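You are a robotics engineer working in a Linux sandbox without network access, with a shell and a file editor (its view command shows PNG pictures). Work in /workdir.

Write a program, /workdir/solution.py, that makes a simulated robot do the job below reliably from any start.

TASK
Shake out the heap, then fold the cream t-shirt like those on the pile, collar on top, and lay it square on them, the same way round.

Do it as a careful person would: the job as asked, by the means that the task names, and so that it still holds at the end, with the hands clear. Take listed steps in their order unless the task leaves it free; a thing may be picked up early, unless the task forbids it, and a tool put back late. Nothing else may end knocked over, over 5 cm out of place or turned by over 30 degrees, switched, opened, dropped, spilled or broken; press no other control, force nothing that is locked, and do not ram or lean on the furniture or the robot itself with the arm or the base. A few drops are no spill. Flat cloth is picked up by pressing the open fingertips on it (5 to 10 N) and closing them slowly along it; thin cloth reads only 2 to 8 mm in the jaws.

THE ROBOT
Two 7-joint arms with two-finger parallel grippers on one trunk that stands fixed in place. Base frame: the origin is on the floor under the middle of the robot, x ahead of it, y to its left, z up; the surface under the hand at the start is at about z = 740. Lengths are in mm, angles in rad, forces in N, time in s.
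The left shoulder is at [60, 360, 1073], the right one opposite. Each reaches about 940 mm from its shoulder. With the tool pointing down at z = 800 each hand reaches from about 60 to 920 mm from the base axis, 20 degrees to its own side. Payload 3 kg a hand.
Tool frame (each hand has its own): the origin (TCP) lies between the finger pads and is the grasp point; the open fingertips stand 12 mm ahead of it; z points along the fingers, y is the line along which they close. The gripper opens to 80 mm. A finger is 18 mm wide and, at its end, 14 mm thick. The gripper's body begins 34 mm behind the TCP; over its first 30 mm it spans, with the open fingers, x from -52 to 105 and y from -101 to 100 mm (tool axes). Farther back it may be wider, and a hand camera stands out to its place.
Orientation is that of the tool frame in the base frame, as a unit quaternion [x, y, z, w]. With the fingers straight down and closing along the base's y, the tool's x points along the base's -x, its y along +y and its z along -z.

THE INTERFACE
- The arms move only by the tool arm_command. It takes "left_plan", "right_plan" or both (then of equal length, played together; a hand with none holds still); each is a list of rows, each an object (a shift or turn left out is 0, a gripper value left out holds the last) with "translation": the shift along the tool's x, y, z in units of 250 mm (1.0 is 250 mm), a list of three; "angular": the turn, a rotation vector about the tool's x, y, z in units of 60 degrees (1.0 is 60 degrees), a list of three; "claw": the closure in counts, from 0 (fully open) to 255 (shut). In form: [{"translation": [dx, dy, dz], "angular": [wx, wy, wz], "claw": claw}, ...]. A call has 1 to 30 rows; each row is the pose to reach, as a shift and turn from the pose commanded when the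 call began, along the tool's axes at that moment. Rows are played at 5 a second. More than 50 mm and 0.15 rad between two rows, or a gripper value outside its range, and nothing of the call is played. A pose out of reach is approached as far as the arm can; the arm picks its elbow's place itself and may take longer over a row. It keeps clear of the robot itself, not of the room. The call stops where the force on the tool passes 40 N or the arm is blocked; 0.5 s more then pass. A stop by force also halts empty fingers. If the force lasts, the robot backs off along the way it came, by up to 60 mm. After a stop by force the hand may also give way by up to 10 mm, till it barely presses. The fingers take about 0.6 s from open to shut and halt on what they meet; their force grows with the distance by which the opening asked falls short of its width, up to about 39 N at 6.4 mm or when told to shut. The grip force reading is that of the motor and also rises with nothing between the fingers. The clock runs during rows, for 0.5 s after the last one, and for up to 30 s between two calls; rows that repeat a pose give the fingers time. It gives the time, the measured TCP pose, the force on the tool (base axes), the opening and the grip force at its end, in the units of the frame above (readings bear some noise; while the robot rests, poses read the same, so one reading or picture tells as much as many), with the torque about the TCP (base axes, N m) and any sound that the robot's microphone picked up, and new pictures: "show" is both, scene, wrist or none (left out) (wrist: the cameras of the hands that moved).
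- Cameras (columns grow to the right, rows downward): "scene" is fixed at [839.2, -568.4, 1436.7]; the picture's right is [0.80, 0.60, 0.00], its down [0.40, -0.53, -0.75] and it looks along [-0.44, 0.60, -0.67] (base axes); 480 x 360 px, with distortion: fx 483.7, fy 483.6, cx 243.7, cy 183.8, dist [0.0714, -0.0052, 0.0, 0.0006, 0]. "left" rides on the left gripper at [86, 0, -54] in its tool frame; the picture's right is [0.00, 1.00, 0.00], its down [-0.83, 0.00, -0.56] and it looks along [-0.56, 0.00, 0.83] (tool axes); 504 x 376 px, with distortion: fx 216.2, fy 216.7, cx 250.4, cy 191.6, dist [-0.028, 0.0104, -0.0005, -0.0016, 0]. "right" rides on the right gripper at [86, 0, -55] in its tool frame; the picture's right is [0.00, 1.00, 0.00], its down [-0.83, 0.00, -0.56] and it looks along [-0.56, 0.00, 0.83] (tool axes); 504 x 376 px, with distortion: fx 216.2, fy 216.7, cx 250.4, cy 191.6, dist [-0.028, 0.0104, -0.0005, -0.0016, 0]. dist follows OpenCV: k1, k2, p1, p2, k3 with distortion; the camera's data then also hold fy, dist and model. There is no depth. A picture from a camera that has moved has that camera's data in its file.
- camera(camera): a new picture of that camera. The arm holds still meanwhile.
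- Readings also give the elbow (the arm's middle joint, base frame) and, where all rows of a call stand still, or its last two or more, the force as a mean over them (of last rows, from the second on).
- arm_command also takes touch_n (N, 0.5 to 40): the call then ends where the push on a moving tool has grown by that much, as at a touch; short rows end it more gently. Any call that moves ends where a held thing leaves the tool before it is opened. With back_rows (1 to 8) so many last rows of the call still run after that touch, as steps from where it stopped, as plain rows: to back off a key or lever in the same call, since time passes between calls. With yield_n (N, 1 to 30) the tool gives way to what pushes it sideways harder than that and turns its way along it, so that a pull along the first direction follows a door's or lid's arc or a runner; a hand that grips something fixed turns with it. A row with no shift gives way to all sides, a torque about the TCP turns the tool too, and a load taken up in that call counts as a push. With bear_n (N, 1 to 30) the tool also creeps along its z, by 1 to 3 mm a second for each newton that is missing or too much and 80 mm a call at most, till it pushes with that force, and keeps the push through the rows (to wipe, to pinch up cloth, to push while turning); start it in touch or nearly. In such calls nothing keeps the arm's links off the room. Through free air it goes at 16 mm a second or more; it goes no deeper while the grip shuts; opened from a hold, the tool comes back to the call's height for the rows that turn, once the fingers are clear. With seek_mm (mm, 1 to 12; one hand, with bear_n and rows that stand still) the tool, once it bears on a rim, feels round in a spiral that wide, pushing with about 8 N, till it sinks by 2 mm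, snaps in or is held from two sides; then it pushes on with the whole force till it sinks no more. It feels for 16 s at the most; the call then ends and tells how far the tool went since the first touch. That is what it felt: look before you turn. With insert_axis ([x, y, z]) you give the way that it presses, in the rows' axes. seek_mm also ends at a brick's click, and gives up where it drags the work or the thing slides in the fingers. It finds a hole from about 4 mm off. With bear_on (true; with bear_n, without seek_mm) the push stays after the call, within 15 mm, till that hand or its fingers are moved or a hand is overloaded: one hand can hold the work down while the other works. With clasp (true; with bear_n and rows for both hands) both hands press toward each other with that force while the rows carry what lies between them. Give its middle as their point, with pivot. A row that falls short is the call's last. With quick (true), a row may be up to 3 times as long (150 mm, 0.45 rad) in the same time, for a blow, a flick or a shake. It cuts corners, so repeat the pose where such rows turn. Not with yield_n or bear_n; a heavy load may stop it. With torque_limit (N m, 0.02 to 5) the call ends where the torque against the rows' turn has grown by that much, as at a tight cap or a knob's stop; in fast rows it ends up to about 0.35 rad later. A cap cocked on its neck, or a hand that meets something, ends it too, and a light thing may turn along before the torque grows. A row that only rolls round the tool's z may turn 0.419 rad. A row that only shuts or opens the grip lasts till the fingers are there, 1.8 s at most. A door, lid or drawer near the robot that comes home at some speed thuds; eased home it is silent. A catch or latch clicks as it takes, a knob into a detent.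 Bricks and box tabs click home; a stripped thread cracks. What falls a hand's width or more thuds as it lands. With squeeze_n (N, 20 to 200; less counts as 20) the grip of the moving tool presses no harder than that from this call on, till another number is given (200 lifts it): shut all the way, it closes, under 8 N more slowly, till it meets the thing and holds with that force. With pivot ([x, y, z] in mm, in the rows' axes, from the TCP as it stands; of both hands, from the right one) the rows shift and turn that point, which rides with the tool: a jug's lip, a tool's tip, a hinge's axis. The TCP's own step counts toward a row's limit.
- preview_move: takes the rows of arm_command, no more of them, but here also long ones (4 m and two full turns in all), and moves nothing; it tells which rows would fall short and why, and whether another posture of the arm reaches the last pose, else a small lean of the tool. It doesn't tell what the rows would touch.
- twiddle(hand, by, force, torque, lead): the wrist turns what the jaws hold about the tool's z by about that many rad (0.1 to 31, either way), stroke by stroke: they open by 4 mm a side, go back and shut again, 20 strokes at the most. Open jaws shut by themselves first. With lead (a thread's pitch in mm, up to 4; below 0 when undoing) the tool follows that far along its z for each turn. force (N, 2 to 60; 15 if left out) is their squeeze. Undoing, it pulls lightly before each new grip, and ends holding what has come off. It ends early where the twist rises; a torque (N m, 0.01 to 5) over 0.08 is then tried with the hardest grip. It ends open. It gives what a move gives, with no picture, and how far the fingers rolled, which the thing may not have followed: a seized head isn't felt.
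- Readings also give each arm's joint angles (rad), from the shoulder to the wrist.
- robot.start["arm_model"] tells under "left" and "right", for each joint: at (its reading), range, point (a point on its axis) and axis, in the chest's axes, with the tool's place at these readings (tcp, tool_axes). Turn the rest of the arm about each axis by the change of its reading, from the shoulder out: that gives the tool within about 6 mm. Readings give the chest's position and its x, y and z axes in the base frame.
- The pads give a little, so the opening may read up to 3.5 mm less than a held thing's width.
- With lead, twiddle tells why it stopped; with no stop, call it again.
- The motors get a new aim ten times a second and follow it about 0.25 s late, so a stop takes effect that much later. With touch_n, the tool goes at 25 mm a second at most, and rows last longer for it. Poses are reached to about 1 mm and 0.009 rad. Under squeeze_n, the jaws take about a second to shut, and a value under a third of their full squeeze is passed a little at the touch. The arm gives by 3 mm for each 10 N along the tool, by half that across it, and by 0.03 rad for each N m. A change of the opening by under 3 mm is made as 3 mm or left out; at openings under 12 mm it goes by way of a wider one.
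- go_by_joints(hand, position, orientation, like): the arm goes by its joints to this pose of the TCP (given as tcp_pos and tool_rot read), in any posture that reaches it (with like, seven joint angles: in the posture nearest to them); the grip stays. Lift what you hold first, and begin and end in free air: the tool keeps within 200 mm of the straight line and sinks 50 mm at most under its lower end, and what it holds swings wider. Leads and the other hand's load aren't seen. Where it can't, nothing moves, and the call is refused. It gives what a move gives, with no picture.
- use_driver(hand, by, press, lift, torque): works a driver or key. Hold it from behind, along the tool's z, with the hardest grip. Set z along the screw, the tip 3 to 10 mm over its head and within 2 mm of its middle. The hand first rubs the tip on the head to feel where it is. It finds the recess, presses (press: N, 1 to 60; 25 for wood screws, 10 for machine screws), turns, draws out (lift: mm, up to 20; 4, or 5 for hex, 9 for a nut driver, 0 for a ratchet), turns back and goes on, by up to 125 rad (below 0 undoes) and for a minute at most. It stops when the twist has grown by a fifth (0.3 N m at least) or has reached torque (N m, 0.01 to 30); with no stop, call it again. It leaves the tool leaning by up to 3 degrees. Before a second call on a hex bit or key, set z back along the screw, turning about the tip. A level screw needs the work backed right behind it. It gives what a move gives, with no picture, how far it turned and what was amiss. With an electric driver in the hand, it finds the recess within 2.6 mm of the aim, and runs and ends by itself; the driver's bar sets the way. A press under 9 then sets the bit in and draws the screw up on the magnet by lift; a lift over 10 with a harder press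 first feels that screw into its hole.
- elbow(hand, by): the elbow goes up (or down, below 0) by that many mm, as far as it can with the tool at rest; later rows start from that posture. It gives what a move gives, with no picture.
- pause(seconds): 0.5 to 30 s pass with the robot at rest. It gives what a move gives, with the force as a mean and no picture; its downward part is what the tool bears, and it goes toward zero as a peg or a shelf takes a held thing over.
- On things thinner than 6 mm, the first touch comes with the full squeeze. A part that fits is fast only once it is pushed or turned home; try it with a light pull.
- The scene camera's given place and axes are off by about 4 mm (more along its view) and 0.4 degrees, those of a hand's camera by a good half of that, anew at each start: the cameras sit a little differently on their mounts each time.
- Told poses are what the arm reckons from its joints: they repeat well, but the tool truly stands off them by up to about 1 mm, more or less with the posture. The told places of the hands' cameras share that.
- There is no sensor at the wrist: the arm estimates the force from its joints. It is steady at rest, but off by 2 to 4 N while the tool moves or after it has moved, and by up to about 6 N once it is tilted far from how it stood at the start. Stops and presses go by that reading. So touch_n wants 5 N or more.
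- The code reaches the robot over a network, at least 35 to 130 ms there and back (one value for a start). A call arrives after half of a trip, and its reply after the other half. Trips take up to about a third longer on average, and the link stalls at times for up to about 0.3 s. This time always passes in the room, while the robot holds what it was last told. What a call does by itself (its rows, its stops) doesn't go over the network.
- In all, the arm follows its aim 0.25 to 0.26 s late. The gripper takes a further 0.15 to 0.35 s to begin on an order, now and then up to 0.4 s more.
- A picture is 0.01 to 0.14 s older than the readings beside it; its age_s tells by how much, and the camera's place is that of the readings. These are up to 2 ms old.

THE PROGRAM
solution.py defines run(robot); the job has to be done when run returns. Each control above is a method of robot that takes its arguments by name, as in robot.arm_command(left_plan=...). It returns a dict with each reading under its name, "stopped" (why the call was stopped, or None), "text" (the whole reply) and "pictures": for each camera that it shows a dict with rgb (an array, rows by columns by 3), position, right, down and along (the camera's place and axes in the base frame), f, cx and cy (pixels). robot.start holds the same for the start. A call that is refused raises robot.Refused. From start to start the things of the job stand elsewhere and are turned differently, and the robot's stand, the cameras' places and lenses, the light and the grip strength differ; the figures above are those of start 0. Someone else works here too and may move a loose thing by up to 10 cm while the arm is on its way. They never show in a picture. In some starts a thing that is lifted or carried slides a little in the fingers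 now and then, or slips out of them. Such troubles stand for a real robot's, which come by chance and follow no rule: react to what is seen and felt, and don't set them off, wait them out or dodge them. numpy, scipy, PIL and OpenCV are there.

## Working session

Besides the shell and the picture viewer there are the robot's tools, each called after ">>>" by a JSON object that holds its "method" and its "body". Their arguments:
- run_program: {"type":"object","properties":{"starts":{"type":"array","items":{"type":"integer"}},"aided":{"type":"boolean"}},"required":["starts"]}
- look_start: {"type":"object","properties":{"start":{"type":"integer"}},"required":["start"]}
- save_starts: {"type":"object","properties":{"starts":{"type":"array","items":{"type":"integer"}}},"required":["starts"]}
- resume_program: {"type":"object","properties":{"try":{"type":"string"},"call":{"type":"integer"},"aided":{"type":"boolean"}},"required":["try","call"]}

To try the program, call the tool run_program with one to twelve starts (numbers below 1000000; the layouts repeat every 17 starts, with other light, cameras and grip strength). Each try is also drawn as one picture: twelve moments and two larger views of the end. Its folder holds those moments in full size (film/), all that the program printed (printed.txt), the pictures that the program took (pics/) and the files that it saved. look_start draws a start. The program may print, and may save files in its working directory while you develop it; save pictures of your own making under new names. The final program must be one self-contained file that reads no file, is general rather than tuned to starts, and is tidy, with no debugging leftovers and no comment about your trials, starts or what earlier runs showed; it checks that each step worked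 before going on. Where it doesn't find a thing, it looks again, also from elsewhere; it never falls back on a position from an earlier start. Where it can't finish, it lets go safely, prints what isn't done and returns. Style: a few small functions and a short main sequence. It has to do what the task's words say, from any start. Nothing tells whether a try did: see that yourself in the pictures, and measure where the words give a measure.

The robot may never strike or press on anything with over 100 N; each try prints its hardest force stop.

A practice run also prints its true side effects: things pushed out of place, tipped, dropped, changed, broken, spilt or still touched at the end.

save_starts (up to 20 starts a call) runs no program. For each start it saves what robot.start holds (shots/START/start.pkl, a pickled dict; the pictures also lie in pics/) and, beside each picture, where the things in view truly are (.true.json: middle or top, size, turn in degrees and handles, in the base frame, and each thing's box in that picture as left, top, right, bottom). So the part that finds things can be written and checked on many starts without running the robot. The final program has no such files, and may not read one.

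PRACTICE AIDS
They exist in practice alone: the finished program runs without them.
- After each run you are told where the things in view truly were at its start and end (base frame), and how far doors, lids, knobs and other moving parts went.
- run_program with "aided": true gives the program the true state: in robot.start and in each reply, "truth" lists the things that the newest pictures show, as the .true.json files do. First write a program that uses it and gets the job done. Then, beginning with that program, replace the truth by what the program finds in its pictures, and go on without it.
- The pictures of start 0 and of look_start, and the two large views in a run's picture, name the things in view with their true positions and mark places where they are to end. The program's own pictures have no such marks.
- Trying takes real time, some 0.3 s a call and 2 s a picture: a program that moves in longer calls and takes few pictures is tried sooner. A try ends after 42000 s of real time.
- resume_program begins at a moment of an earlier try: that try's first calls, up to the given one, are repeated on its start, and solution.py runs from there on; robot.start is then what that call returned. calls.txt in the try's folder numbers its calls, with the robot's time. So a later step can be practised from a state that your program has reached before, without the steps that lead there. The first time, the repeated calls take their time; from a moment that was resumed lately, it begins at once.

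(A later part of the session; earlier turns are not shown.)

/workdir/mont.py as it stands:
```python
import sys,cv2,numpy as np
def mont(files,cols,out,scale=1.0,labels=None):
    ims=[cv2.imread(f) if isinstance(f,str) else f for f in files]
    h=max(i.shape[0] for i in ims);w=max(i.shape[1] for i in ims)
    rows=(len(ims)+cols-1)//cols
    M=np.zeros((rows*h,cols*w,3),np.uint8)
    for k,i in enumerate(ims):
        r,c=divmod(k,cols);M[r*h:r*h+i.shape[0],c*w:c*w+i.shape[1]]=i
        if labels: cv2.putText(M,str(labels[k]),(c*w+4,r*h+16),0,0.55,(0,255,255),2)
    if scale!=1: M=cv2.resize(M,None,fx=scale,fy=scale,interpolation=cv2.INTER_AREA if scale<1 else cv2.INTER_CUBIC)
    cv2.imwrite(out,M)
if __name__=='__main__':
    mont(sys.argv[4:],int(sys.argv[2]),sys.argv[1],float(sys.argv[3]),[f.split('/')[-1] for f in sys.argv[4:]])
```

```bash
cd /workdir; cat src/4_plan.py
```

```text
# ---------------------------------------------------------------- planning

SHOULDER_GRIP, HEM_GRIP, STRIP_GRIP = 72, 468, 80
FOLD_LINE = np.array([[98, 45], [91, 470]], float)


def pair(half, v):
    """Points for the left and the right hand on both sides of the shirt's middle."""
    return np.array([[half, v], [-half, v]], float)


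def excess(value, limit):
    return np.maximum(value - limit, 0) ** 2


class Table:
    """The free part of the table, between the pile and the other things, and what is known of the shirt on it."""

    def __init__(self, front, left, pile, shirt):
        self.front, self.left, self.pile, self.shirt = front, left, pile, shirt
        self.wall, self.pile_home, self.loaded = front + TABLE_DEPTH, None, False
        self.handle, self.trust, self.openings = shirt - [0, 2000], 0.25, 0

    def off_pile(self, points):
        return off_pile(points, self.pile)

    def margin(self, points):
        x, y = np.moveaxis(points, -1, 0)
        edges = [x - self.front + 18, self.wall - x, self.left + 15 - y, y - self.pile[1]]
        return np.min(edges + [self.off_pile(points)], 0)

    def middle(self):
        return vec(self.front + TABLE_DEPTH / 2, (self.pile[1] + PILE_WIDTH / 2 + self.left) / 2)

    def free(self):
        """Where in a top view cloth can only be the shirt."""
        return (self.margin(GRID) > 0) & (GRID[..., 1] < self.left - 4) & (self.off_pile(GRID) > 22)

    def expect(self, shirt, handle):
        """Note where the shirt lies, and near which place the end is that the left hand should take next."""
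        self.shirt, self.handle, self.trust = shirt, handle, 0.8

    def way_out(self, points, pushing):
        """The shift that takes points clear of the wall, the other things, the table and, unless pushing it, the pile."""
        x, y, z = points.T
        ground = TABLE if pushing else np.interp(self.off_pile(points[:, :2]), [8, 24], [PILE_TOP, TABLE])
        room = [self.wall - x, self.left - 5 + 2 * np.maximum(z - OTHER_THINGS_TOP, 0) - y, z - ground - 2.7]
        return np.minimum(np.min(room, 1), 0) * [1, 1, -1]

    def cramped(self, points, low=True):
        """How much room a hand lacks at these places, on the table or high above it."""
        x, y = np.moveaxis(points, -1, 0)
        lacks = [x + 115 - self.wall, y + 140 - self.left, 68 - self.off_pile(points)] if low else [x + 100 - self.wall]
        return np.maximum(lacks, 0).sum(0)

    def tip_cost(self, points):
        return self.trust * norm(points - self.handle) + 3 * self.cramped(points)

    def crowding(self, outline, poses):
        margin = self.margin(place(outline, poses)).min(-1)
        return 3 * excess(40, margin) + 30 * excess(15, margin)

    def strain(self, points, low=True, stretch=0):
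        """How awkward it is to have the left and the right hand at these pairs of points."""
        total = 0
        for k, h in enumerate(HANDS):
            p = points[..., k, :]
            arm, other = p - ARM_BASE[h][:2], points[..., 1 - k, :] - ARM_BASE[h][:2]
            share = np.clip((arm * other).sum(-1) / norm(arm) ** 2, 0, 1)
            far = norm(arm) - (stretch if low else 60)
            total += 0.05 * excess(far, 680) + 2 * excess(far, 785) + 0.3 * excess(370 if low else 320, norm(arm))
            total += 3 * excess(280, norm(arm)) + 12 * self.cramped(p, low) ** 2
            gap, wanted = norm(other - share[..., None] * arm), np.minimum(250, norm(other - arm))
            total += 0.1 * excess(wanted, gap) + 5 * excess(0.8 * wanted, gap)
        return total

    def within_reach(self, points):
        """Whether the left and the right hand can take these two points without crossing."""
        return points[0, 1] - points[1, 1] > -60 and self.strain(points) < 25000 and self.cramped(points).max() < 12

    def poses(self, nearest=420):
        return grid(self.front + np.arange(nearest, 590, 10), np.arange(self.pile[1], self.left, 12), np.arange(-40, 41, 5)).reshape(-1, 3)


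def fold_grip(side, order, inset=0):
    """The ends of the fold line on one side of the shirt; order 1 gives the shoulder's end to the left hand."""
    return (FOLD_LINE[::order] - [inset, 0]) * [side, 1]


FOLDS = [(side, order) for side in (1, -1) for order in (1, -1)]


def plan_strip(table, fold, room):
    """The cost of the best place to lay the strip with this fold, and that place."""
    poses = table.poses()
    cost = table.crowding(trace(rectangle(270, 10, SHIRT_LENGTH) - [30 * fold[0], 0], 50), poses)
    cost += room.crowding(trace(rectangle(PILE_WIDTH, 10, SHIRT_LENGTH), 25), poses)
    cost += table.strain(place(fold_grip(*fold), poses), stretch=20) + table.strain(place(fold_grip(*fold, 230), poses), low=False)
    cost += room.strain(place(pair(STRIP_GRIP, SHIRT_LENGTH / 2), poses)) + 0.5 * poses[:, 2] ** 2
    return cost.min(), poses[np.argmin(cost)]


def plan_flat(table):
    """Where to spread the shirt so that it lies free and the hands can get at a fold line."""
    poses = table.poses()
    half = np.vstack([NECK_TO_SLEEVE[2:5], [[215, 110], [195, 210], [HALF_BODY, 350], [HALF_BODY, SHIRT_LENGTH]]])
    cost = table.crowding(np.vstack([half, half * [-1, 1]]), poses)
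    cost += table.strain(place(pair(156, HEM_GRIP), poses)) + table.strain(place(pair(156, 0), poses), low=False)
    cost += np.min([table.strain(place(fold_grip(*fold), poses)) + plan_strip(table, fold, table)[0] for fold in FOLDS], 0)
    return poses[np.argmin(cost)]


def plan_stretch(table):
    """Where to end with the hands when laying down the shirt that hangs between two of its ends."""
    poses = table.poses(340)
    cost = table.crowding(trace(rectangle(370, 0, 390), 50), poses) + table.strain(place(pair(245, -10), poses))
    cost += table.strain(place(pair(260, 400), poses), low=False) + table.strain(place(pair(156, 360), poses))
    return poses[np.argmin(cost + 0.5 * poses[:, 2] ** 2)]


def overreach(pile):
    """How far the left hand falls short of laying the shirt on a pile with this pose."""
    far, near = np.moveaxis(reach("left", place([[STRIP_GRIP, -135], [STRIP_GRIP, 99]], pile)), -1, 0)
    return np.maximum(far - 855, near - 800)


def pushed(pile, target, share=1.0):
    """The pile's pose part way along the arc on which a push at the middle of its side brings it to the target."""
    chord = target - pile[:2]
    push = pile[2] + 90 * np.sign(wrap(heading(chord) - pile[2]))
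    bend = wrap(heading(chord) - push)
    length = norm(chord) * share * np.sinc(bend * share / 180) / np.sinc(bend / 180)
    middle = pile[:2] + length[..., None] * way(push + bend * share)
    return np.concatenate([middle, (pile[2] + 2 * bend * share)[..., None]], -1)


def plan_pile(table, stretch):
    """The nearest pose to slide the pile to where both hands can work on it, the left one stretching so much."""
    targets = table.pile[:2] + grid(np.arange(-160, 161, 8), np.arange(40, 330, 8)).reshape(-1, 2)
    poses = pushed(table.pile, targets)
    length, turn = norm(targets - table.pile[:2]), abs(poses[:, 2] - table.pile[2])
    cost = length + excess(overreach(poses), stretch) + excess(turn, length / 4.5) + excess(abs(poses[:, 2]), 35)
    return poses[np.argmin(cost + excess(table.front + 170, targets[:, 0]))]


def astray(poses, home):
    """How far piles with these poses are shifted and turned from their place; 1 is as far as they may be."""
    return np.hypot(norm(poses[..., :2] - home[:2]) / 50, wrap(poses[..., 2] - home[2]) / 30)


def plan_return(table):
    """Where to push the pile so that it comes closest to its old place and heading."""
    targets = table.pile_home[:2] + grid(range(-40, 41, 4), range(-40, 41, 4)).reshape(-1, 2)
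    return targets[np.argmin(astray(pushed(table.pile, targets), table.pile_home))]


def plan_fold(table, flat):
    """The fold line to take, the pose of the strip, and the pose that the pile needs for the strip to be laid on it."""
    piles = [plan_pile(table, stretch) for stretch in (0, 25, 50)] if overreach(table.pile) > 20 else [table.pile]
    choices = []
    for fold, pile in ((fold, pile) for fold in FOLDS for pile in piles):
        cost, strip = plan_strip(table, fold, Table(table.front, table.left, pile, table.shirt))
        choices.append((cost + table.strain(place(fold_grip(*fold), flat)) + 2 * excess(overreach(pile), 0), fold, strip, pile))
    return min(choices, key=lambda choice: choice[0])[1:]
```

```bash
cd /workdir; cat src/5_steps.py
```

```text
# ---------------------------------------------------------------- looking at the table

def survey(arms):
    """Find the table's front edge, the pile, the heap, and where the other things begin."""
    for aside in (0, 60, -60):
        pics = arms.pictures({"left": (vec(370, 330 + aside, 1150), tool(0, 8, 180)),
                              "right": (vec(440, -300 + aside, 1150), tool(0, 10, 180))})
        front, view = find_front_edge(pics), View(pics)
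        things = patches(view.footprint & (GRID[..., 0] > front + 10) & (GRID[..., 0] < front + 600), 600)
        is_cloth = [np.median(view.yellow[t]) < 0.16 and np.median(view.light[t]) > 0.1 and area(t) > 12000 for t in things]
        shirts = sorted((t for t, cloth in zip(things, is_cloth) if cloth), key=lambda t: np.sum(t & view.leaves))
        if len(shirts) == 2:
            heap, pile = (GRID[t].mean(0) for t in shirts)
            starts = [GRID[t][:, 1].min() for t, cloth in zip(things, is_cloth) if not cloth]
            return Table(front, min([y for y in starts if y > heap[1] + 100] + [700]), look_at_pile(arms, pile)[0], heap)
    raise Setback("the heap and the pile were not found")


def look_at_pile(arms, near, loaded=False):
    """The pose, width and length of the pile's top, with or without the shirt, seen from straight above."""
    for _ in range(3):
        idle = {"left": parked("left", near)} if norm(arms.position("left")[:2] - near) < 380 else {}
        view = View(arms.pictures({"right": (at(near + [20, 0], 1080), tool(0, 20, 180))}, **idle), PILE_TOP + 20 * loaded)
        found = find_folded(view, near)
        if norm(found[0][:2] - near) < 60:
            break
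        near = found[0][:2]
    return found


def locate_pile(arms, table, expected):
    """Note the pile's pose as it is seen, or as expected where loose cloth blurs its outline."""
    pose, width, length = look_at_pile(arms, expected[:2], table.loaded)
    table.pile = pose if width < PILE_WIDTH + 45 and length < PILE_LENGTH + 35 else expected


def look_at_shirt(arms, table):
    """The view of the shirt from both sides and the patch that it covers. If it is not on the table, it is on the pile."""
    for height in (1080, 1160):
        spots = vec(np.clip(table.shirt[0] - 20, 470, 560), table.shirt[1]) + [[0, 190], [0, -190]]
        view = View(arms.pictures({h: (at(p, height), tool(heading(table.shirt - p))) for h, p in zip(HANDS, spots)}))
        cloth, expected = view.cloth & table.free(), table.shirt
        table.loaded = not patches(cloth, LEAST_CLOTH)
        table.shirt = table.middle() if table.loaded else GRID[patch_near(cloth, expected)].mean(0)
        if norm(table.shirt - expected) < 130 and not table.loaded:
            break
    return view, patch_near(cloth, table.shirt)


def parked(hand, work):
    """A place and attitude that keep an idle hand out of the other's way."""
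    return vec(450, SIDE[hand] * max(300, SIDE[hand] * work[1] + 330), 1120), tool(-45 * SIDE[hand])


# ---------------------------------------------------------------- shaking out

TRAIL = -85


def take_tips(arms, **tips):
    """Close the fingers round ends of the shirt, each given as its place and the heading into the cloth."""
    yaws = {h: inward if reach(h, tip) < 795 else heading(ARM_BASE[h][:2] - tip) for h, (tip, inward) in tips.items()}
    arms.pinch({h: (at(tips[h][0], TABLE), tool(yaws[h])) for h in tips}, 52, {h: 4 * way(yaws[h]) for h in tips}, press=None)


def put_down(arms, table, hand):
    """Draw the shirt onto the free table with one hand, from right to left."""
    end = vec(560, min(max(table.pile[1] + 400, 0), table.left - 220, 200))
    start = arms.position(hand)
    arms.go({hand: (at(start, max(start[2], 1000)),), OTHER[hand]: parked(OTHER[hand], max(start, end, key=lambda p: -SIDE[hand] * p[1]))},
            {hand: (at(end - [0, 200], max(start[2] - 100, 1000)), tool(-90 * SIDE[hand]))}, {hand: (at(end, 778),)})
    arms.release([hand])
    table.loaded = False
    table.expect(end - [0, 150], end - [0, 400])


def shake_by_tip(arms, table, twist):
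    """The left hand lifts the shirt by one end and shakes it; the end that trails last goes to the right hand."""
    spot = vec(550, min(max(30, table.pile[1] + 260), table.left - 320))

    def hang(back, z, lean):
        return at(spot - back * way(TRAIL), z), tool(twist, lean, -45)

    arms.go(arms.shifted(["left"], [0, 0, 200]), {"left": hang(30, 1400, 45), "right": parked("right", spot)})
    arms.shake(["left"], [0, 0, -110], 2)
    arms.go({"left": hang(30, 1250, 35)}, {"left": hang(230, 1070, 25)}, step=35)
    view = View(arms.pictures({"right": (at(spot + 150 * way(TRAIL), 1040), tool(TRAIL + 180))}))
    mask = patch_near(view.cloth & table.free() & (norm(GRID - spot) < 220), spot)
    take_tips(arms, right=find_tip(mask, lambda points: 3 * table.cramped(points) - 2 * points @ way(TRAIL)))


def lay_stretched(arms, table):
    """Stretch the shirt between the hands, shake it and draw it onto the table."""
    plan = plan_stretch(table)

    def held(half, v, z, splay):
        return facing(place(pair(half, v), plan), z, splay)

    arms.go(arms.shifted([h for h in HANDS if arms.position(h)[2] < 900], [0, 0, 150]), held(205, 280, 1175, 20))
    arms.go(held(260, 280, 1175, 20), touch_n=8)
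    half = norm(arms.position("left") - arms.position("right")) / 2
    arms.shake(HANDS, at(70 * way(plan[2]), 0), 1)
    arms.go(held(half, 400, 1175, 15), held(half, 385, 1125, 15), held(half - 5, 80, 835, 12), held(half - 20, 0, 775, 10))
    arms.release(HANDS)
    table.expect(*place([[0, 150], [60, 400]], plan))


def open_up(arms, table, lie, end):
    """Take the shirt by an end, shake it and lay it down stretched between two ends."""
    if end is not None:
        table.expect(table.shirt, end)
    tip = find_tip(lie.footprint, table.tip_cost)
    hand = "left" if reach("left", tip[0]) < 868 else "right"
    arms.go({OTHER[hand]: parked(OTHER[hand], tip[0])})
    take_tips(arms, **{hand: tip})
    if hand == "right":
        put_down(arms, table, hand)
        table.expect(table.shirt, table.shirt + [0, 240])
    else:
        table.openings += 1
        shake_by_tip(arms, table, (-10, -86, -170)[table.openings % 3])
        lay_stretched(arms, table)


def open_by_sleeves(arms, table, lie):
    """Stretch the shirt between its sleeves, or take it by one of them where the hands can't get at both."""
    cuffs = place(pair(255 * lie.face, 105), lie.by_sleeve)
    tips = [find_tip(lie.footprint, lambda points: norm(points - cuff)) for cuff in cuffs]
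    places = np.array([tip for tip, _ in tips])
    if norm(places - cuffs).max() < 90 and table.within_reach(places):
        take_tips(arms, **dict(zip(HANDS, tips)))
        lay_stretched(arms, table)
    else:
        open_up(arms, table, lie, cuffs[0])


def hem_edge(mask, pose, side):
    """A point on the hem's edge, a finger's width from its corner."""
    out = way(pose[2] + 180)
    for u in range(160, 100, -5):
        aim = place([u * side, SHIRT_LENGTH], pose)[0]
        edge = edge_from(mask, aim - 55 * out, out)
        if norm(edge - aim) < 32 and sample(distance(mask), edge[None] - 31 * out)[0] < -17:
            return edge
    raise Setback("a corner of the hem is not where it should be")


def spread(arms, table, grip, free_end):
    """Shake the shirt, held across this far from its collar, and lay it out from its free end, the collar away from the robot."""
    half = norm(arms.position("left") - arms.position("right")) / 2 + 2
    plan, length, sign = plan_flat(table), abs(grip - free_end), np.sign(grip - free_end)
    onward = -sign * way(plan[2])

    def held(run, height, splay=20, lean=0):
        return facing(place(pair(half, free_end + sign * run), plan), TABLE + height, splay, -lean * onward)

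    arms.go(arms.shifted(HANDS, [0, 0, 120]), held(300, length + 57), held(160, length + 82))
    arms.shake(HANDS, at(70 * onward, 0), 2)
    arms.go(held(-4, length + 42), held(16, length - 8), held(length - 40, 50, 10, 3), held(length, 32, 6, 5), step=42)
    arms.release(HANDS)
    table.shirt = place([0, SHIRT_LENGTH / 2], plan)[0]


def spread_by_hem(arms, table, lie):
    pose, ahead = lie.by_hem, way(lie.by_hem[2])
    arms.pinch({h: (at(hem_edge(lie.mask, pose, SIDE[h]) + 8 * ahead, TABLE), tool(pose[2] - 90 * SIDE[h])) for h in HANDS},
               40, dict.fromkeys(HANDS, 17 * ahead))
    spread(arms, table, HEM_GRIP, 0)


def spread_by_shoulders(arms, table, lie):
    pose, ahead = lie.by_shoulders, way(lie.by_shoulders[2])
    grips = [edge_from(lie.mask, p, ahead) - 24 * ahead for p in place(pair(150, 150), pose)]
    arms.pinch({h: (at(p, TABLE), tool(pose[2])) for h, p in zip(HANDS, grips)},
               44, {h: 15 * way(pose[2] - 90 * SIDE[h]) for h in HANDS})
    spread(arms, table, SHOULDER_GRIP, SHIRT_LENGTH + 6)


def shake_out(arms, table, afresh):
    """Shake, stretch and spread the shirt until it lies smooth, front up and collar away; tells how it lies then."""
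    spreads = 0
    while arms.has_time():
        lie = Lie(*look_at_shirt(arms, table))
        if lie.is_smooth(0.4 * spreads) and not afresh:
            return lie
        promising = lie.shows_hem and lie.face > 0 and spreads < 4 and not afresh
        if promising and spreads % 2 and lie.shows_shoulders and table.within_reach(place(pair(150, SHOULDER_GRIP), lie.by_shoulders)):
            spread_by_shoulders(arms, table, lie)
        elif promising and table.within_reach(place(pair(156, HEM_GRIP), lie.by_hem)):
            spread_by_hem(arms, table, lie)
        elif lie.shows_sleeve and not afresh:
            open_by_sleeves(arms, table, lie)
        else:
            open_up(arms, table, lie, lie.best_end())
        spreads, afresh = spreads + 1 if promising else 0, False
    raise Setback("the shirt does not lie smooth")


# ---------------------------------------------------------------- folding

# The fold line's way: how far inward from its last place, its height, its skew and the hands' lean.
DRAPE = [(21, 410, 8, 0), (26, 375, 8, 0), (186, 210, 8, 0), (216, 190, 8, 0),
         (142, 172, 5.5, 15), (53, 81, 2, 15), (5, 38, 0, 15), (-3, 30, 0, 15)]


def fold_sides(arms, table, lie, fold, plan):
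    """Lift the shirt by one fold line and drape it to and fro, so that both sides end up under the middle."""
    (side, order), mask, pose = fold, lie.mask, lie.by_shoulders
    shoulder, hem = place(FOLD_LINE * [side, 1] + [[0, 100], [0, -100]], pose)
    ahead = way(pose[2])
    ends = np.array([edge_from(mask, shoulder, ahead) - 22 * ahead, edge_from(mask, hem, -ahead) + 20 * ahead])[::order]
    arms.pinch(facing(ends, TABLE), 44)
    half = norm(ends[0] - ends[1]) / 2 + 3

    def held(base, inset, height, skew=0, lean=0):
        line = place(fold_grip(*fold, inset), base).mean(0) + np.outer([order, -order], half * way(base[2] - side * skew))
        return facing(line, TABLE + height, 0, lean * way(base[2] - 90 * side))

    arms.go(held(pose, 30, 120), held(pose, 60, 260), held(pose, 50, 410), held(plan, *DRAPE[0]), rest=2)
    arms.go(*(held(plan, *point) for point in DRAPE[1:]), step=35)
    arms.release(HANDS)
    table.shirt = place([0, SHIRT_LENGTH / 2], plan)[0]


def check_strip(arms, table, guess):
    """The pose of the middle of the shirt with its sides folded under, and its edges there."""
    mask = look_at_shirt(arms, table)[1]
    pose, width, length = find_box(mask, guess[2])
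    edges = np.array([edge_from(mask, pose[:2], way(pose[2] + 90 * SIDE[h])) for h in HANDS])
    table.expect(table.shirt, place([100, 250], pose)[0])
    is_even = abs(norm(edges[0] - edges[1]) - STRIP_WIDTH) < 20 and width < STRIP_WIDTH + 26 and area(mask) > 0.87 * width * length
    if not is_even or abs(length - SHIRT_LENGTH) > 22:
        raise Setback("the sides are not folded under neatly")
    return pose, edges


def lay_on_pile(arms, table, strip, edges):
    """Lift the strip across its middle, which folds it in half, and draw it onto the pile."""
    grips = edges - np.outer([20, -20], way(strip[2] + 90))
    for opening in (60, 66, 72):
        arms.pinch(facing(grips, TABLE, 4), opening, press=opening / 12 + 4)
        if opening == 72 or all(arms.reading[h + "_width"] > 5.4 for h in HANDS):
            break
        arms.release(HANDS)
    half = norm(grips[0] - grips[1]) / 2 + 2

    def held(v, height, lean=0):
        return facing(place(pair(half, v), table.pile), PILE_TOP + height, 15, lean * way(table.pile[2]))

    arms.go(facing(grips, 860, 8), facing(grips, PILE_TOP + 285, 15), held(-135, 285), rest=2)
    table.loaded = True
    arms.go(held(-135, 235), held(81, 52, 10), held(99, 36, 15), step=35)
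    arms.release(HANDS)


def check_stack(arms, table):
    """Check that the folded shirt covers the pile squarely and the right way round."""
    pose, width, length = look_at_pile(arms, table.pile[:2], loaded=True)
    oversize = vec(width - PILE_WIDTH, length - PILE_LENGTH)
    overhang = np.abs(local(pose[:2], table.pile)) + oversize / 2
    if overhang.max() > 21 or abs(oversize).max() > 25 or abs(wrap(pose[2] - table.pile[2])) > 8:
        raise Setback("the shirt does not lie square on the pile")


def take_off(arms, table):
    """Draw a shirt that lies badly on the pile back onto the table."""
    table.loaded = False
    arms.go({"left": parked("left", table.pile)})
    arms.pinch({"right": (at(place([30, 40], table.pile)[0], PILE_TOP + 30), tool(table.pile[2] + 90))}, 60)
    put_down(arms, table, "right")
    locate_pile(arms, table, table.pile)


def slide_pile(arms, table, target):
    """Push the pile along the table with the backs of the open fingers; leaning keeps the hand off a shirt on top."""
    side, lean = 90 * np.sign(wrap(heading(target - table.pile[:2]) - table.pile[2])), 25 * table.loaded

    def beside(share, gap, z):
        pose = pushed(table.pile, target, share)
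        push = pose[2] + side
        p = pose[:2] - way(push) * (117 + lean / 7 + gap)
        return {"right": (at(p, z), tool(push + (180 if side < 0 else 0), lean, push), OPEN)}

    low = TABLE + 16.5
    if table.pile_home is None:
        table.pile_home = table.pile
    try:
        arms.go({**beside(0, 45, 930), "left": parked("left", beside(0, 45, 0)["right"][0] + [0, 80, 0])}, beside(0, 35, 800))
        arms.go(beside(0, 35, low), step=12)
        arms.go(*(beside(share, 0, low) for share in np.linspace(0, 1, 7)), step=14, turn=0.06, pushing=True)
        arms.go(beside(1, 35, low + 12), beside(1, 60, 930), pushing=True)
    except Setback as setback:
        print("Setback:", setback)
        arms.go(arms.shifted(["right"], [0, 0, 150]))
    locate_pile(arms, table, pushed(table.pile, target))


def return_pile(arms, table):
    """Push the pile back if it has been slid away; tells whether it is in its place."""
    for _ in range(3):
        if table.pile_home is None or astray(table.pile, table.pile_home) < 0.7:
            return True
        slide_pile(arms, table, plan_return(table))
    return astray(table.pile, table.pile_home) < 1


# ---------------------------------------------------------------- the job

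def fold_and_stack(arms, table, afresh):
    return_pile(arms, table)
    if table.loaded:
        take_off(arms, table)
    lie = shake_out(arms, table, afresh)
    fold, plan, work = plan_fold(table, lie.by_shoulders)
    fold_sides(arms, table, lie, fold, plan)
    strip = check_strip(arms, table, plan)
    locate_pile(arms, table, table.pile)
    for _ in range(2):
        if overreach(table.pile) > max(overreach(work), 0) + 20:
            slide_pile(arms, table, work[:2])
            strip = check_strip(arms, table, plan)
    lay_on_pile(arms, table, *strip)
    check_stack(arms, table)
    return True


def let_go(arms):
    """Open the hands and lift them clear; a shirt that hangs from them is first laid on the free table."""
    for hand in HANDS:
        if arms.holds(hand) and arms.position(hand)[2] > 850:
            arms.release([OTHER[hand]])
            put_down(arms, arms.table, hand)
    arms.release(HANDS)


def attempt(step, arms, *details):
    """The result of a step, or None after a setback, with the hands emptied."""
    try:
        return step(arms, *details)
    except Setback as setback:
        print("Setback:", setback)
    for _ in range(2):
        try:
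            return let_go(arms)
        except Setback as setback:
            print("Setback:", setback)


def run(robot):
    arms = Arms(robot)
    table = arms.table = attempt(survey, arms) or attempt(survey, arms)
    if not table:
        return print("Not done: the heap and the pile were not found, so nothing was touched.")
    done = any(attempt(fold_and_stack, arms, table, tries % 3 == 2) for tries in range(15) if arms.has_time(200 * table.loaded))
    if not attempt(return_pile, arms, table):
        print("Not done: the pile is not back in its place.")
    print("The shirt lies folded on the pile." if done else "Not done: the shirt does not lie neatly folded on the pile.")
```

```bash
cd /workdir; cat dev/wrap.py; echo ------; cat dev/x3.py; echo ------; cat dev/x4.py; echo -----; cat dev/story.sh; echo ----; cat dev/brief.sh; echo ----; cat dev/sub.py; echo ---; cat dev/all.sh; ls dev; ls runs | tail -30
```

```text
# ================================================================ development harness (not part of the final program)
import sys as _sys, time as _time
_LOG = open("log.txt", "w")
CLOCK_LIMIT = 2000
def log(*a): print(*a, file=_LOG, flush=True)
def _short(v):
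    if isinstance(v, (tuple, list)): return "(" + ", ".join(_short(x) for x in v) + ")"
    if isinstance(v, np.ndarray): return str(np.round(v, 1).tolist()) if v.size < 7 else f"<area {int(v.sum() * 4)}>"
    if isinstance(v, (float, np.floating)): return f"{v:.1f}"
    if isinstance(v, Table): return f"front {v.front} left {v.left} pile {v.pile.round(1)} shirt {v.shirt.round()}"
    return "" if isinstance(v, View) else str(v)
def _traced(name):
    f = globals()[name]
    def wrapped(*a, **k):
        r = f(*a, **k); log("   *", name, _short(r)); return r
    globals()[name] = wrapped
for _n in "survey find_box find_tip find_hem find_collar find_flat plan_flat plan_fold plan_stretch look_at_shirt".split(): _traced(_n)
def _stackf():
    f, st = _sys._getframe(1), []
    while f: st.append(f.f_code.co_name); f = f.f_back
    return st
class _TimeUp(BaseException): pass
class _Proxy:
    def __init__(s, robot): s.r, s.start, s.Refused, s.n, s.clock = robot, robot.start, robot.Refused, 0, 0
    def __getattr__(s, name):
        def call(**k):
            if s.clock > CLOCK_LIMIT + s.start.get("clock", 0): raise _TimeUp
            f, st = _sys._getframe(1), []
            while f: st.append(f.f_code.co_name); f = f.f_back
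            st = [x for x in st[:st.index("run")] if x not in ("play", "go", "wrapped", "<listcomp>", "fold_and_stack", "pictures", "attempt", "<genexpr>", "shake_out")][:2][::-1]
            t = _time.time(); s.n += 1
            try: r = getattr(s.r, name)(**k)
            except s.Refused as e: log(s.n, "REFUSED", name, e); raise
            s.clock = r.get("clock", s.clock)
            try: s.note(name, k, r, st)
            except Exception as e: log("log failed", repr(e))
            return r
        return call
    def note(s, name, k, r, st):
            if name == "camera":
                T = [t for t in r.get("truth", []) if t["name"] == "cream t-shirt"]
                log(s.n, "pic", k["camera"], *[[np.array(c).astype(int).tolist() for c in t["own_corners"] + [t["neck"]]] + [t["top_z"]] for t in T if k["camera"] != "left"],
                    *[("outline", np.array(t["corners"]).astype(int).tolist()) for t in T if "check_stack" in _stackf()],
                    *[(np.round(t["centre"]).tolist(), t["yaw"] + 90) for t in r.get("truth", []) if "folded" in t["name"] and "look_at_pile" in st])
            else:
                hs = [h for h in HANDS if h + "_plan" in k or k.get("hand") == h]
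                log(s.n, f"[{s.clock:.0f}]", "/".join(st), *[f"{h[0]} {np.round(r[h + '_tcp_pos']).astype(int).tolist()} w{r[h + '_width']:.1f} g{r[h + '_finger_force']:.0f} f{norm(np.array(r[h + '_contact_force'])):.0f}" for h in hs], (r["stopped"] or "")[:140], *[l[:200] for l in r["text"].split("\n") if "out of reach" in l])
_cleared = Arms.cleared
def _noting(self, paths, pushing, longest):
    out = _cleared(self, paths, pushing, longest)
    for h, rows in paths.items():
        S = np.array([self.table.way_out(hull(r), pushing) for r in rows]) if self.table else np.zeros((len(rows), 3))
        S[:, 2] *= rows[:, 2] > TABLE + 17
        if abs(S).max() > 3: log("   guard", h, S[np.argmax(norm(S))].round(), "at", rows[np.argmax(norm(S)), :3].round(), [f for f in _stackf() if f not in ("_noting", "play", "go", "_stackf")][0], "rows", len(rows), len(out[h]))
    return out
Arms.cleared = _noting
_run = run
_print = print
def print(*a, **k):
    _print(*a, **k)
    if "file" not in k: log("!!", *a)
def run(robot):
    try: _run(_Proxy(robot))
    except _TimeUp: print("time limit of the harness")
------

_strip = check_strip
def check_strip(arms, table, guess):
    global look_at_shirt
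    real = look_at_shirt
    def spy(*a):
        r = real(*a); mask = r[1]; pose, width, length = find_box(mask, guess[2])
        E = np.array([[edge_from(mask, place([0, v], pose)[0], way(pose[2] + 90 * SIDE[h])) for h in HANDS] for v in (0, -190, -100, 100, 220)])
        log("   fill", round(area(mask) / width / length, 2), "box", round(width), round(length), "widths at 0,-190,-100,100,220", norm(E[:, 0] - E[:, 1]).round())
        return r
    look_at_shirt = spy
    try: return _strip(arms, table, guess)
    finally: look_at_shirt = real
------

CLOCK_LIMIT = 480
_stack, _forced = check_stack, []
def check_stack(arms, table):
    _stack(arms, table)
    home = table.pile if table.pile_home is None else table.pile_home
    if not _forced and min(norm(home[:2] - p) for p in (vec(543, -515), vec(498, -287))) < 25:
        _forced.append(1); raise Setback("forced by the harness")
-----
#!/bin/bash
# story.sh run start: decisions only
grep "pinch.* g[1-9]\|Setback\|stopped\|find_hem\|find_collar\|find_flat\|look_at_shirt (\|find_tip\|fill\|CHECK\|plan_flat" runs/$1_start$2/log.txt | sed 's/the force on the tool passed its limit/FORCE/; s/(the readings.*//; s/, /,/g; s/ *\* look_at_shirt (,<area \([0-9]*\)...>)/LOOK a\1/; s/ *\* find_hem (\[\(.*\)\],\(.*\))/ hem \2/; s/ *\* find_collar (\[.*\],\(.*\))/ col \1/; s/ *\* find_flat (\[.*\],\(.*\))/ flat \1/; s/ *\* find_tip (\(.*\))/ tip \1/; s/ *\* plan_flat/ plan/; s/stopped in row.*changed b.*/taut/; s/open_up\/lay_stretched.*taut/taut/; s/take_tips.pinch/T/' | awk '{ if ($0 ~ /^LOOK|^!!|spread_|fold_sides|lay_on/) printf "\n%s", $0; else printf " |%s", $0 } END {print ""}' | cut -c1-260
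----
#!/bin/bash
# brief.sh run start [max lines]
grep -v "pic left\|release\|unwind\|survey\|VARIANT\|take_tip r \|take_tip l \|look_at_shirt l\|_shake_pic\|look_at_shirt (\|find_collar\|plan_stretch" runs/$1_start$2/log.txt | sed 's/the force on the tool passed its limit/FORCE/; s/(the readings.*//; s/shake_out\///; s/, /,/g' | awk '!(/pinch/ && / g0 /&& !/FORCE/)' | cut -c1-150 | head -${3:-200}
----
def sub(f,*pairs):
    s=open(f).read()
    for a,b in pairs:
        assert s.count(a)>=1,(f,a); s=s.replace(a,b)
    open(f,'w').write(s)
---
cd /workdir; cat src/[0-9]_*.py dev/wrap.py $1 > /tmp/main.py; sed 's#"log.txt"#"log2.txt"#' /tmp/main.py > /tmp/main2.py
(python3 dev/world.py /tmp/main.py 0 1 2 3 4 5 6 7 8 > /tmp/o1 2>&1 & python3 dev/world.py /tmp/main2.py 9 10 11 12 13 14 15 16 > /tmp/o2 2>&1; wait); cat /tmp/o1 /tmp/o2 | cut -c1-170 | head -${LINES_MAX:-70}
aid.py
all.sh
base.py
brief.sh
cache.py
dry.py
e1.py
e2.py
e3.py
e4.py
e5.py
e6.py
e7.py
e8.py
feat.py
flats.py
junk.py
kin.py
lib.py
lib2.py
looksheet.py
mkvar.py
mock.py
packets.py
plans.py
see.py
sizes.py
spans.py
src_v1
src_v2
src_v3
src_v3a
src_v4
src_v5
stackcheck.py
stage.py
story.sh
sub.py
tips.py
tops.py
tv.py
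var.py
vis.py
world.py
wrap.py
x1.py
x2.py
x3.py
x4.py
026_start233
026_start237
027_start238
027_start240
027_start241
027_start243
027_start245
027_start246
027_start247
027_start248
027_start250
027_start251
027_start252
027_start253
028_start243
028_start247
028_start252
029_start8
030_start255
030_start256
030_start257
030_start258
030_start259
030_start260
030_start261
030_start264
030_start266
030_start268
030_start269
030_start271
```

```bash
cd /workdir; cat dev/looksheet.py; echo -----; cat dev/cache.py; echo ----; cat dev/feat.py; echo ----; cat dev/lib2.py
```

```text
import sys
exec(open('/workdir/dev/lib2.py').read())
run=sys.argv[1]; cols=int(sys.argv[2]); ims=[];labs=[]
for n in sys.argv[3:]:
    d=f'runs/{run}_start{n}'; L=looks(d)[1:]
    for a,b in L[:cols]:
        im,A,B=both(a,b); mark(im,b['truth']); c=(A['position'][1]+B['position'][1])/2
        y0=max(c-380,-798); ims.append(cv2.resize(crop(im,200,920,y0,y0+760,1),(304,288))); labs.append(f"{n} c{a['call']} "+(a['hist'][-2].split('/')[0] if len(a['hist'])>1 else ''))
    while len(ims)%cols: ims.append(np.zeros((288,304,3),np.uint8)); labs.append('')
mont(ims,cols,'/tmp/a.png',1,labs)
-----
import sys,pickle
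exec(open('/workdir/dev/lib2.py').read())
from multiprocessing import Pool
def one(d):
    out=[]; n=int(d.split('start')[1]); k=n%17
    t=Table(GP[k][0]-189,GP[k][1]-35,PILE[k],vec(0,0))
    for a,b in looks(d)[1:]:
        if b['truth'] is None or any('pile' in h for h in a['hist'][-1:]): continue
        try:
            A,B=load(a['file']),load(b['file']); V=View([A,B]); c=np.r_[560,(A['position'][1]+B['position'][1])/2]
            m=patch_near(V.cloth&t.free(),c)
        except Setback: continue
        out.append(dict(d=d,n=n,call=a['call'],hist=a['hist'],truth=b['truth'],mask=m,leaves=V.leaves&m,foot=V.footprint,im=both(a,b)[0],light=V.light.astype(np.float16),files=(a['file'],b['file'])))
    return out
if __name__=='__main__':
    for run in sys.argv[1:]:
        with Pool(2) as p: R=sum(p.map(one,sorted(glob.glob(f'runs/{run}_start*'))),[])
        pickle.dump(R,open(f'/tmp/looks_{run}.pkl','wb')); print(run,len(R))
----
import pickle,sys
exec(open('/workdir/dev/lib2.py').read())
from multiprocessing import Pool
R=sum((pickle.load(open(f'/tmp/looks_{r}.pkl','rb')) for r in sys.argv[1:]),[])
def one(i):
    r=R[i]; T=r['truth']; m=r['mask']; hp,he=find_hem(m); fp,fe=find_flat(m,hp); cp,ce=find_collar(m)
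    c=place(pair(173,SHIRT_LENGTH),hp); d=min(norm(c-T[:2,:2]).max(),norm(c[::-1]-T[:2,:2]).max())
    L=GRID[r['leaves']]; lu,lv=local(np.median(L,0),hp) if len(L)>12 else (np.nan,np.nan)
    return (he,f"{r['n']} c{r['call']:3d} {(r['hist'][-2] if len(r['hist'])>1 else '')[:14]:14s} area {m.sum()*4//1000:3d} hem {he:4.1f} (off {d:3.0f}) flat {fe:4.1f} collar {ce:4.1f} (off {norm(place([0,15],cp)[0]-T[4,:2]):3.0f}) leaves {len(L):3d} at {lu:4.0f},{lv:4.0f}")
with Pool(2) as p: out=p.map(one,range(len(R)))
for he,s in sorted(out):
    if he<9 or 'collar  ' in s and float(s.split('collar')[1].split()[0])<5.6: print(s)
----
import sys,time,os,glob,json; sys.path.insert(0,'/workdir/dev'); sys.path.insert(0,'/workdir')
from vis import load, grid as gridlines
from mont import mont
for _f in sorted(glob.glob('/workdir/src/[0-9]_*.py')): exec(compile(open(_f).read(),_f,'exec'))
def cell(p): return np.moveaxis((np.asarray(p,float)[...,:2]-GRID[0,0])/CELL,-1,0)
def rgbtop(pic,z=744):
    im=cv2.remap(pic['rgb'],project(pic,np.dstack([GRID,np.full(GRID.shape[:2],z)])),None,cv2.INTER_CUBIC)
    return np.clip(im[...,::-1]*(200/np.percentile(im,98)),0,255).astype(np.uint8).copy()
def dots(im,P,col,r=1):
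    for p in np.reshape(P,(-1,2)): cv2.circle(im,tuple(int(round(v)) for v in cell(p)[::-1]),r,col,-1)
def crop(im,x0,x1,y0,y1,s=1):
    a,b=np.maximum(cell([x0,y0]).astype(int),0),cell([x1,y1]).astype(int); im=im[a[0]:b[0],a[1]:b[1]]
    return cv2.resize(im,None,fx=s,fy=s,interpolation=cv2.INTER_CUBIC)
GP={0:(524,257),1:(424,357),2:(474,657),3:(474,207),4:(424,657),5:(474,307),6:(474,657),7:(424,707),8:(524,157),9:(424,607),10:(424,707),11:(424,557),12:(424,357),13:(424,557),14:(424,557),15:(424,657),16:(424,357)}
PILE={0:(543,-515,-81),1:(477,-438,-108),2:(531,-206,-100),3:(481,-605,-97),4:(580,-185,-93),5:(647,-552,-120),6:(548,-174,-98),7:(482,-125,-111),8:(623,-598,-58),9:(498,-287,-71),10:(598,-57,-69),11:(592,-210,-74),12:(491,-555,-112),13:(419,-190,-108),14:(544,-327,-78),15:(552,-162,-105),16:(498,-436,-104)}
PILE={k:vec(v[0],v[1],v[2]+90) for k,v in PILE.items()}
CUFF={0:(614,-280),1:(651,-167),2:(675,116),3:(590,-403),4:(608,127),5:(650,-269),6:(600,74),7:(567,160),8:(640,-407),9:(533,13),10:(586,217),11:(558,-58),12:(607,-252),13:(588,25),14:(607,-1),15:(604,137),16:(531,-181)}
def pics(d): return sorted(glob.glob(d+'/pics/*.png'))
import re,ast
def shots(d):
    """(call, camera, file, truth, label of the move before) for each picture of a run"""
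    F=[f for f in pics(d) if not os.path.basename(f).startswith('000')]; out=[]; last=''; hist=[]
    for l in open(d+'/log.txt'):
        w=l.split()
        if len(w)>2 and w[1]=='pic':
            m=re.search(r'\[\[.*?\], [\d.]+\]',l); f=F[len(out)]; assert w[2] in f,(l,f)
            out.append(dict(call=int(w[0]),cam=w[2],file=f,truth=np.array(ast.literal_eval(m.group(0))[:5]) if m else None,hist=hist[-6:]))
        elif len(w)>2 and w[1].startswith('[') and w[0].isdigit() and 'unwind' not in w[2]: hist=hist+[w[2]]
    return out
def looks(d):
    S=shots(d); return [(a,b) for a,b in zip(S,S[1:]) if a['cam']=='left' and b['cam']=='right' and b['call']==a['call']+1]
def both(a,b,z=744):
    A,B=load(a['file']),load(b['file']); ia,ib=rgbtop(A,z),rgbtop(B,z); sa,sb=top_view(A,z)[1],top_view(B,z)[1]
    wa=sa/(1+(norm(GRID-A['position'][:2])/200)**8); wb=sb/(1+(norm(GRID-B['position'][:2])/200)**8)
    return ((ia*wa[...,None]+ib*wb[...,None])/(wa+wb+1e-12)[...,None]).astype(np.uint8),A,B
def mark(im,T):
    if T is not None:
        for k,p in enumerate(T): cv2.putText(im,'0123N'[k],tuple(int(v) for v in cell(p)[::-1]+[-4,4]),0,0.45,(0,0,255),1)
```

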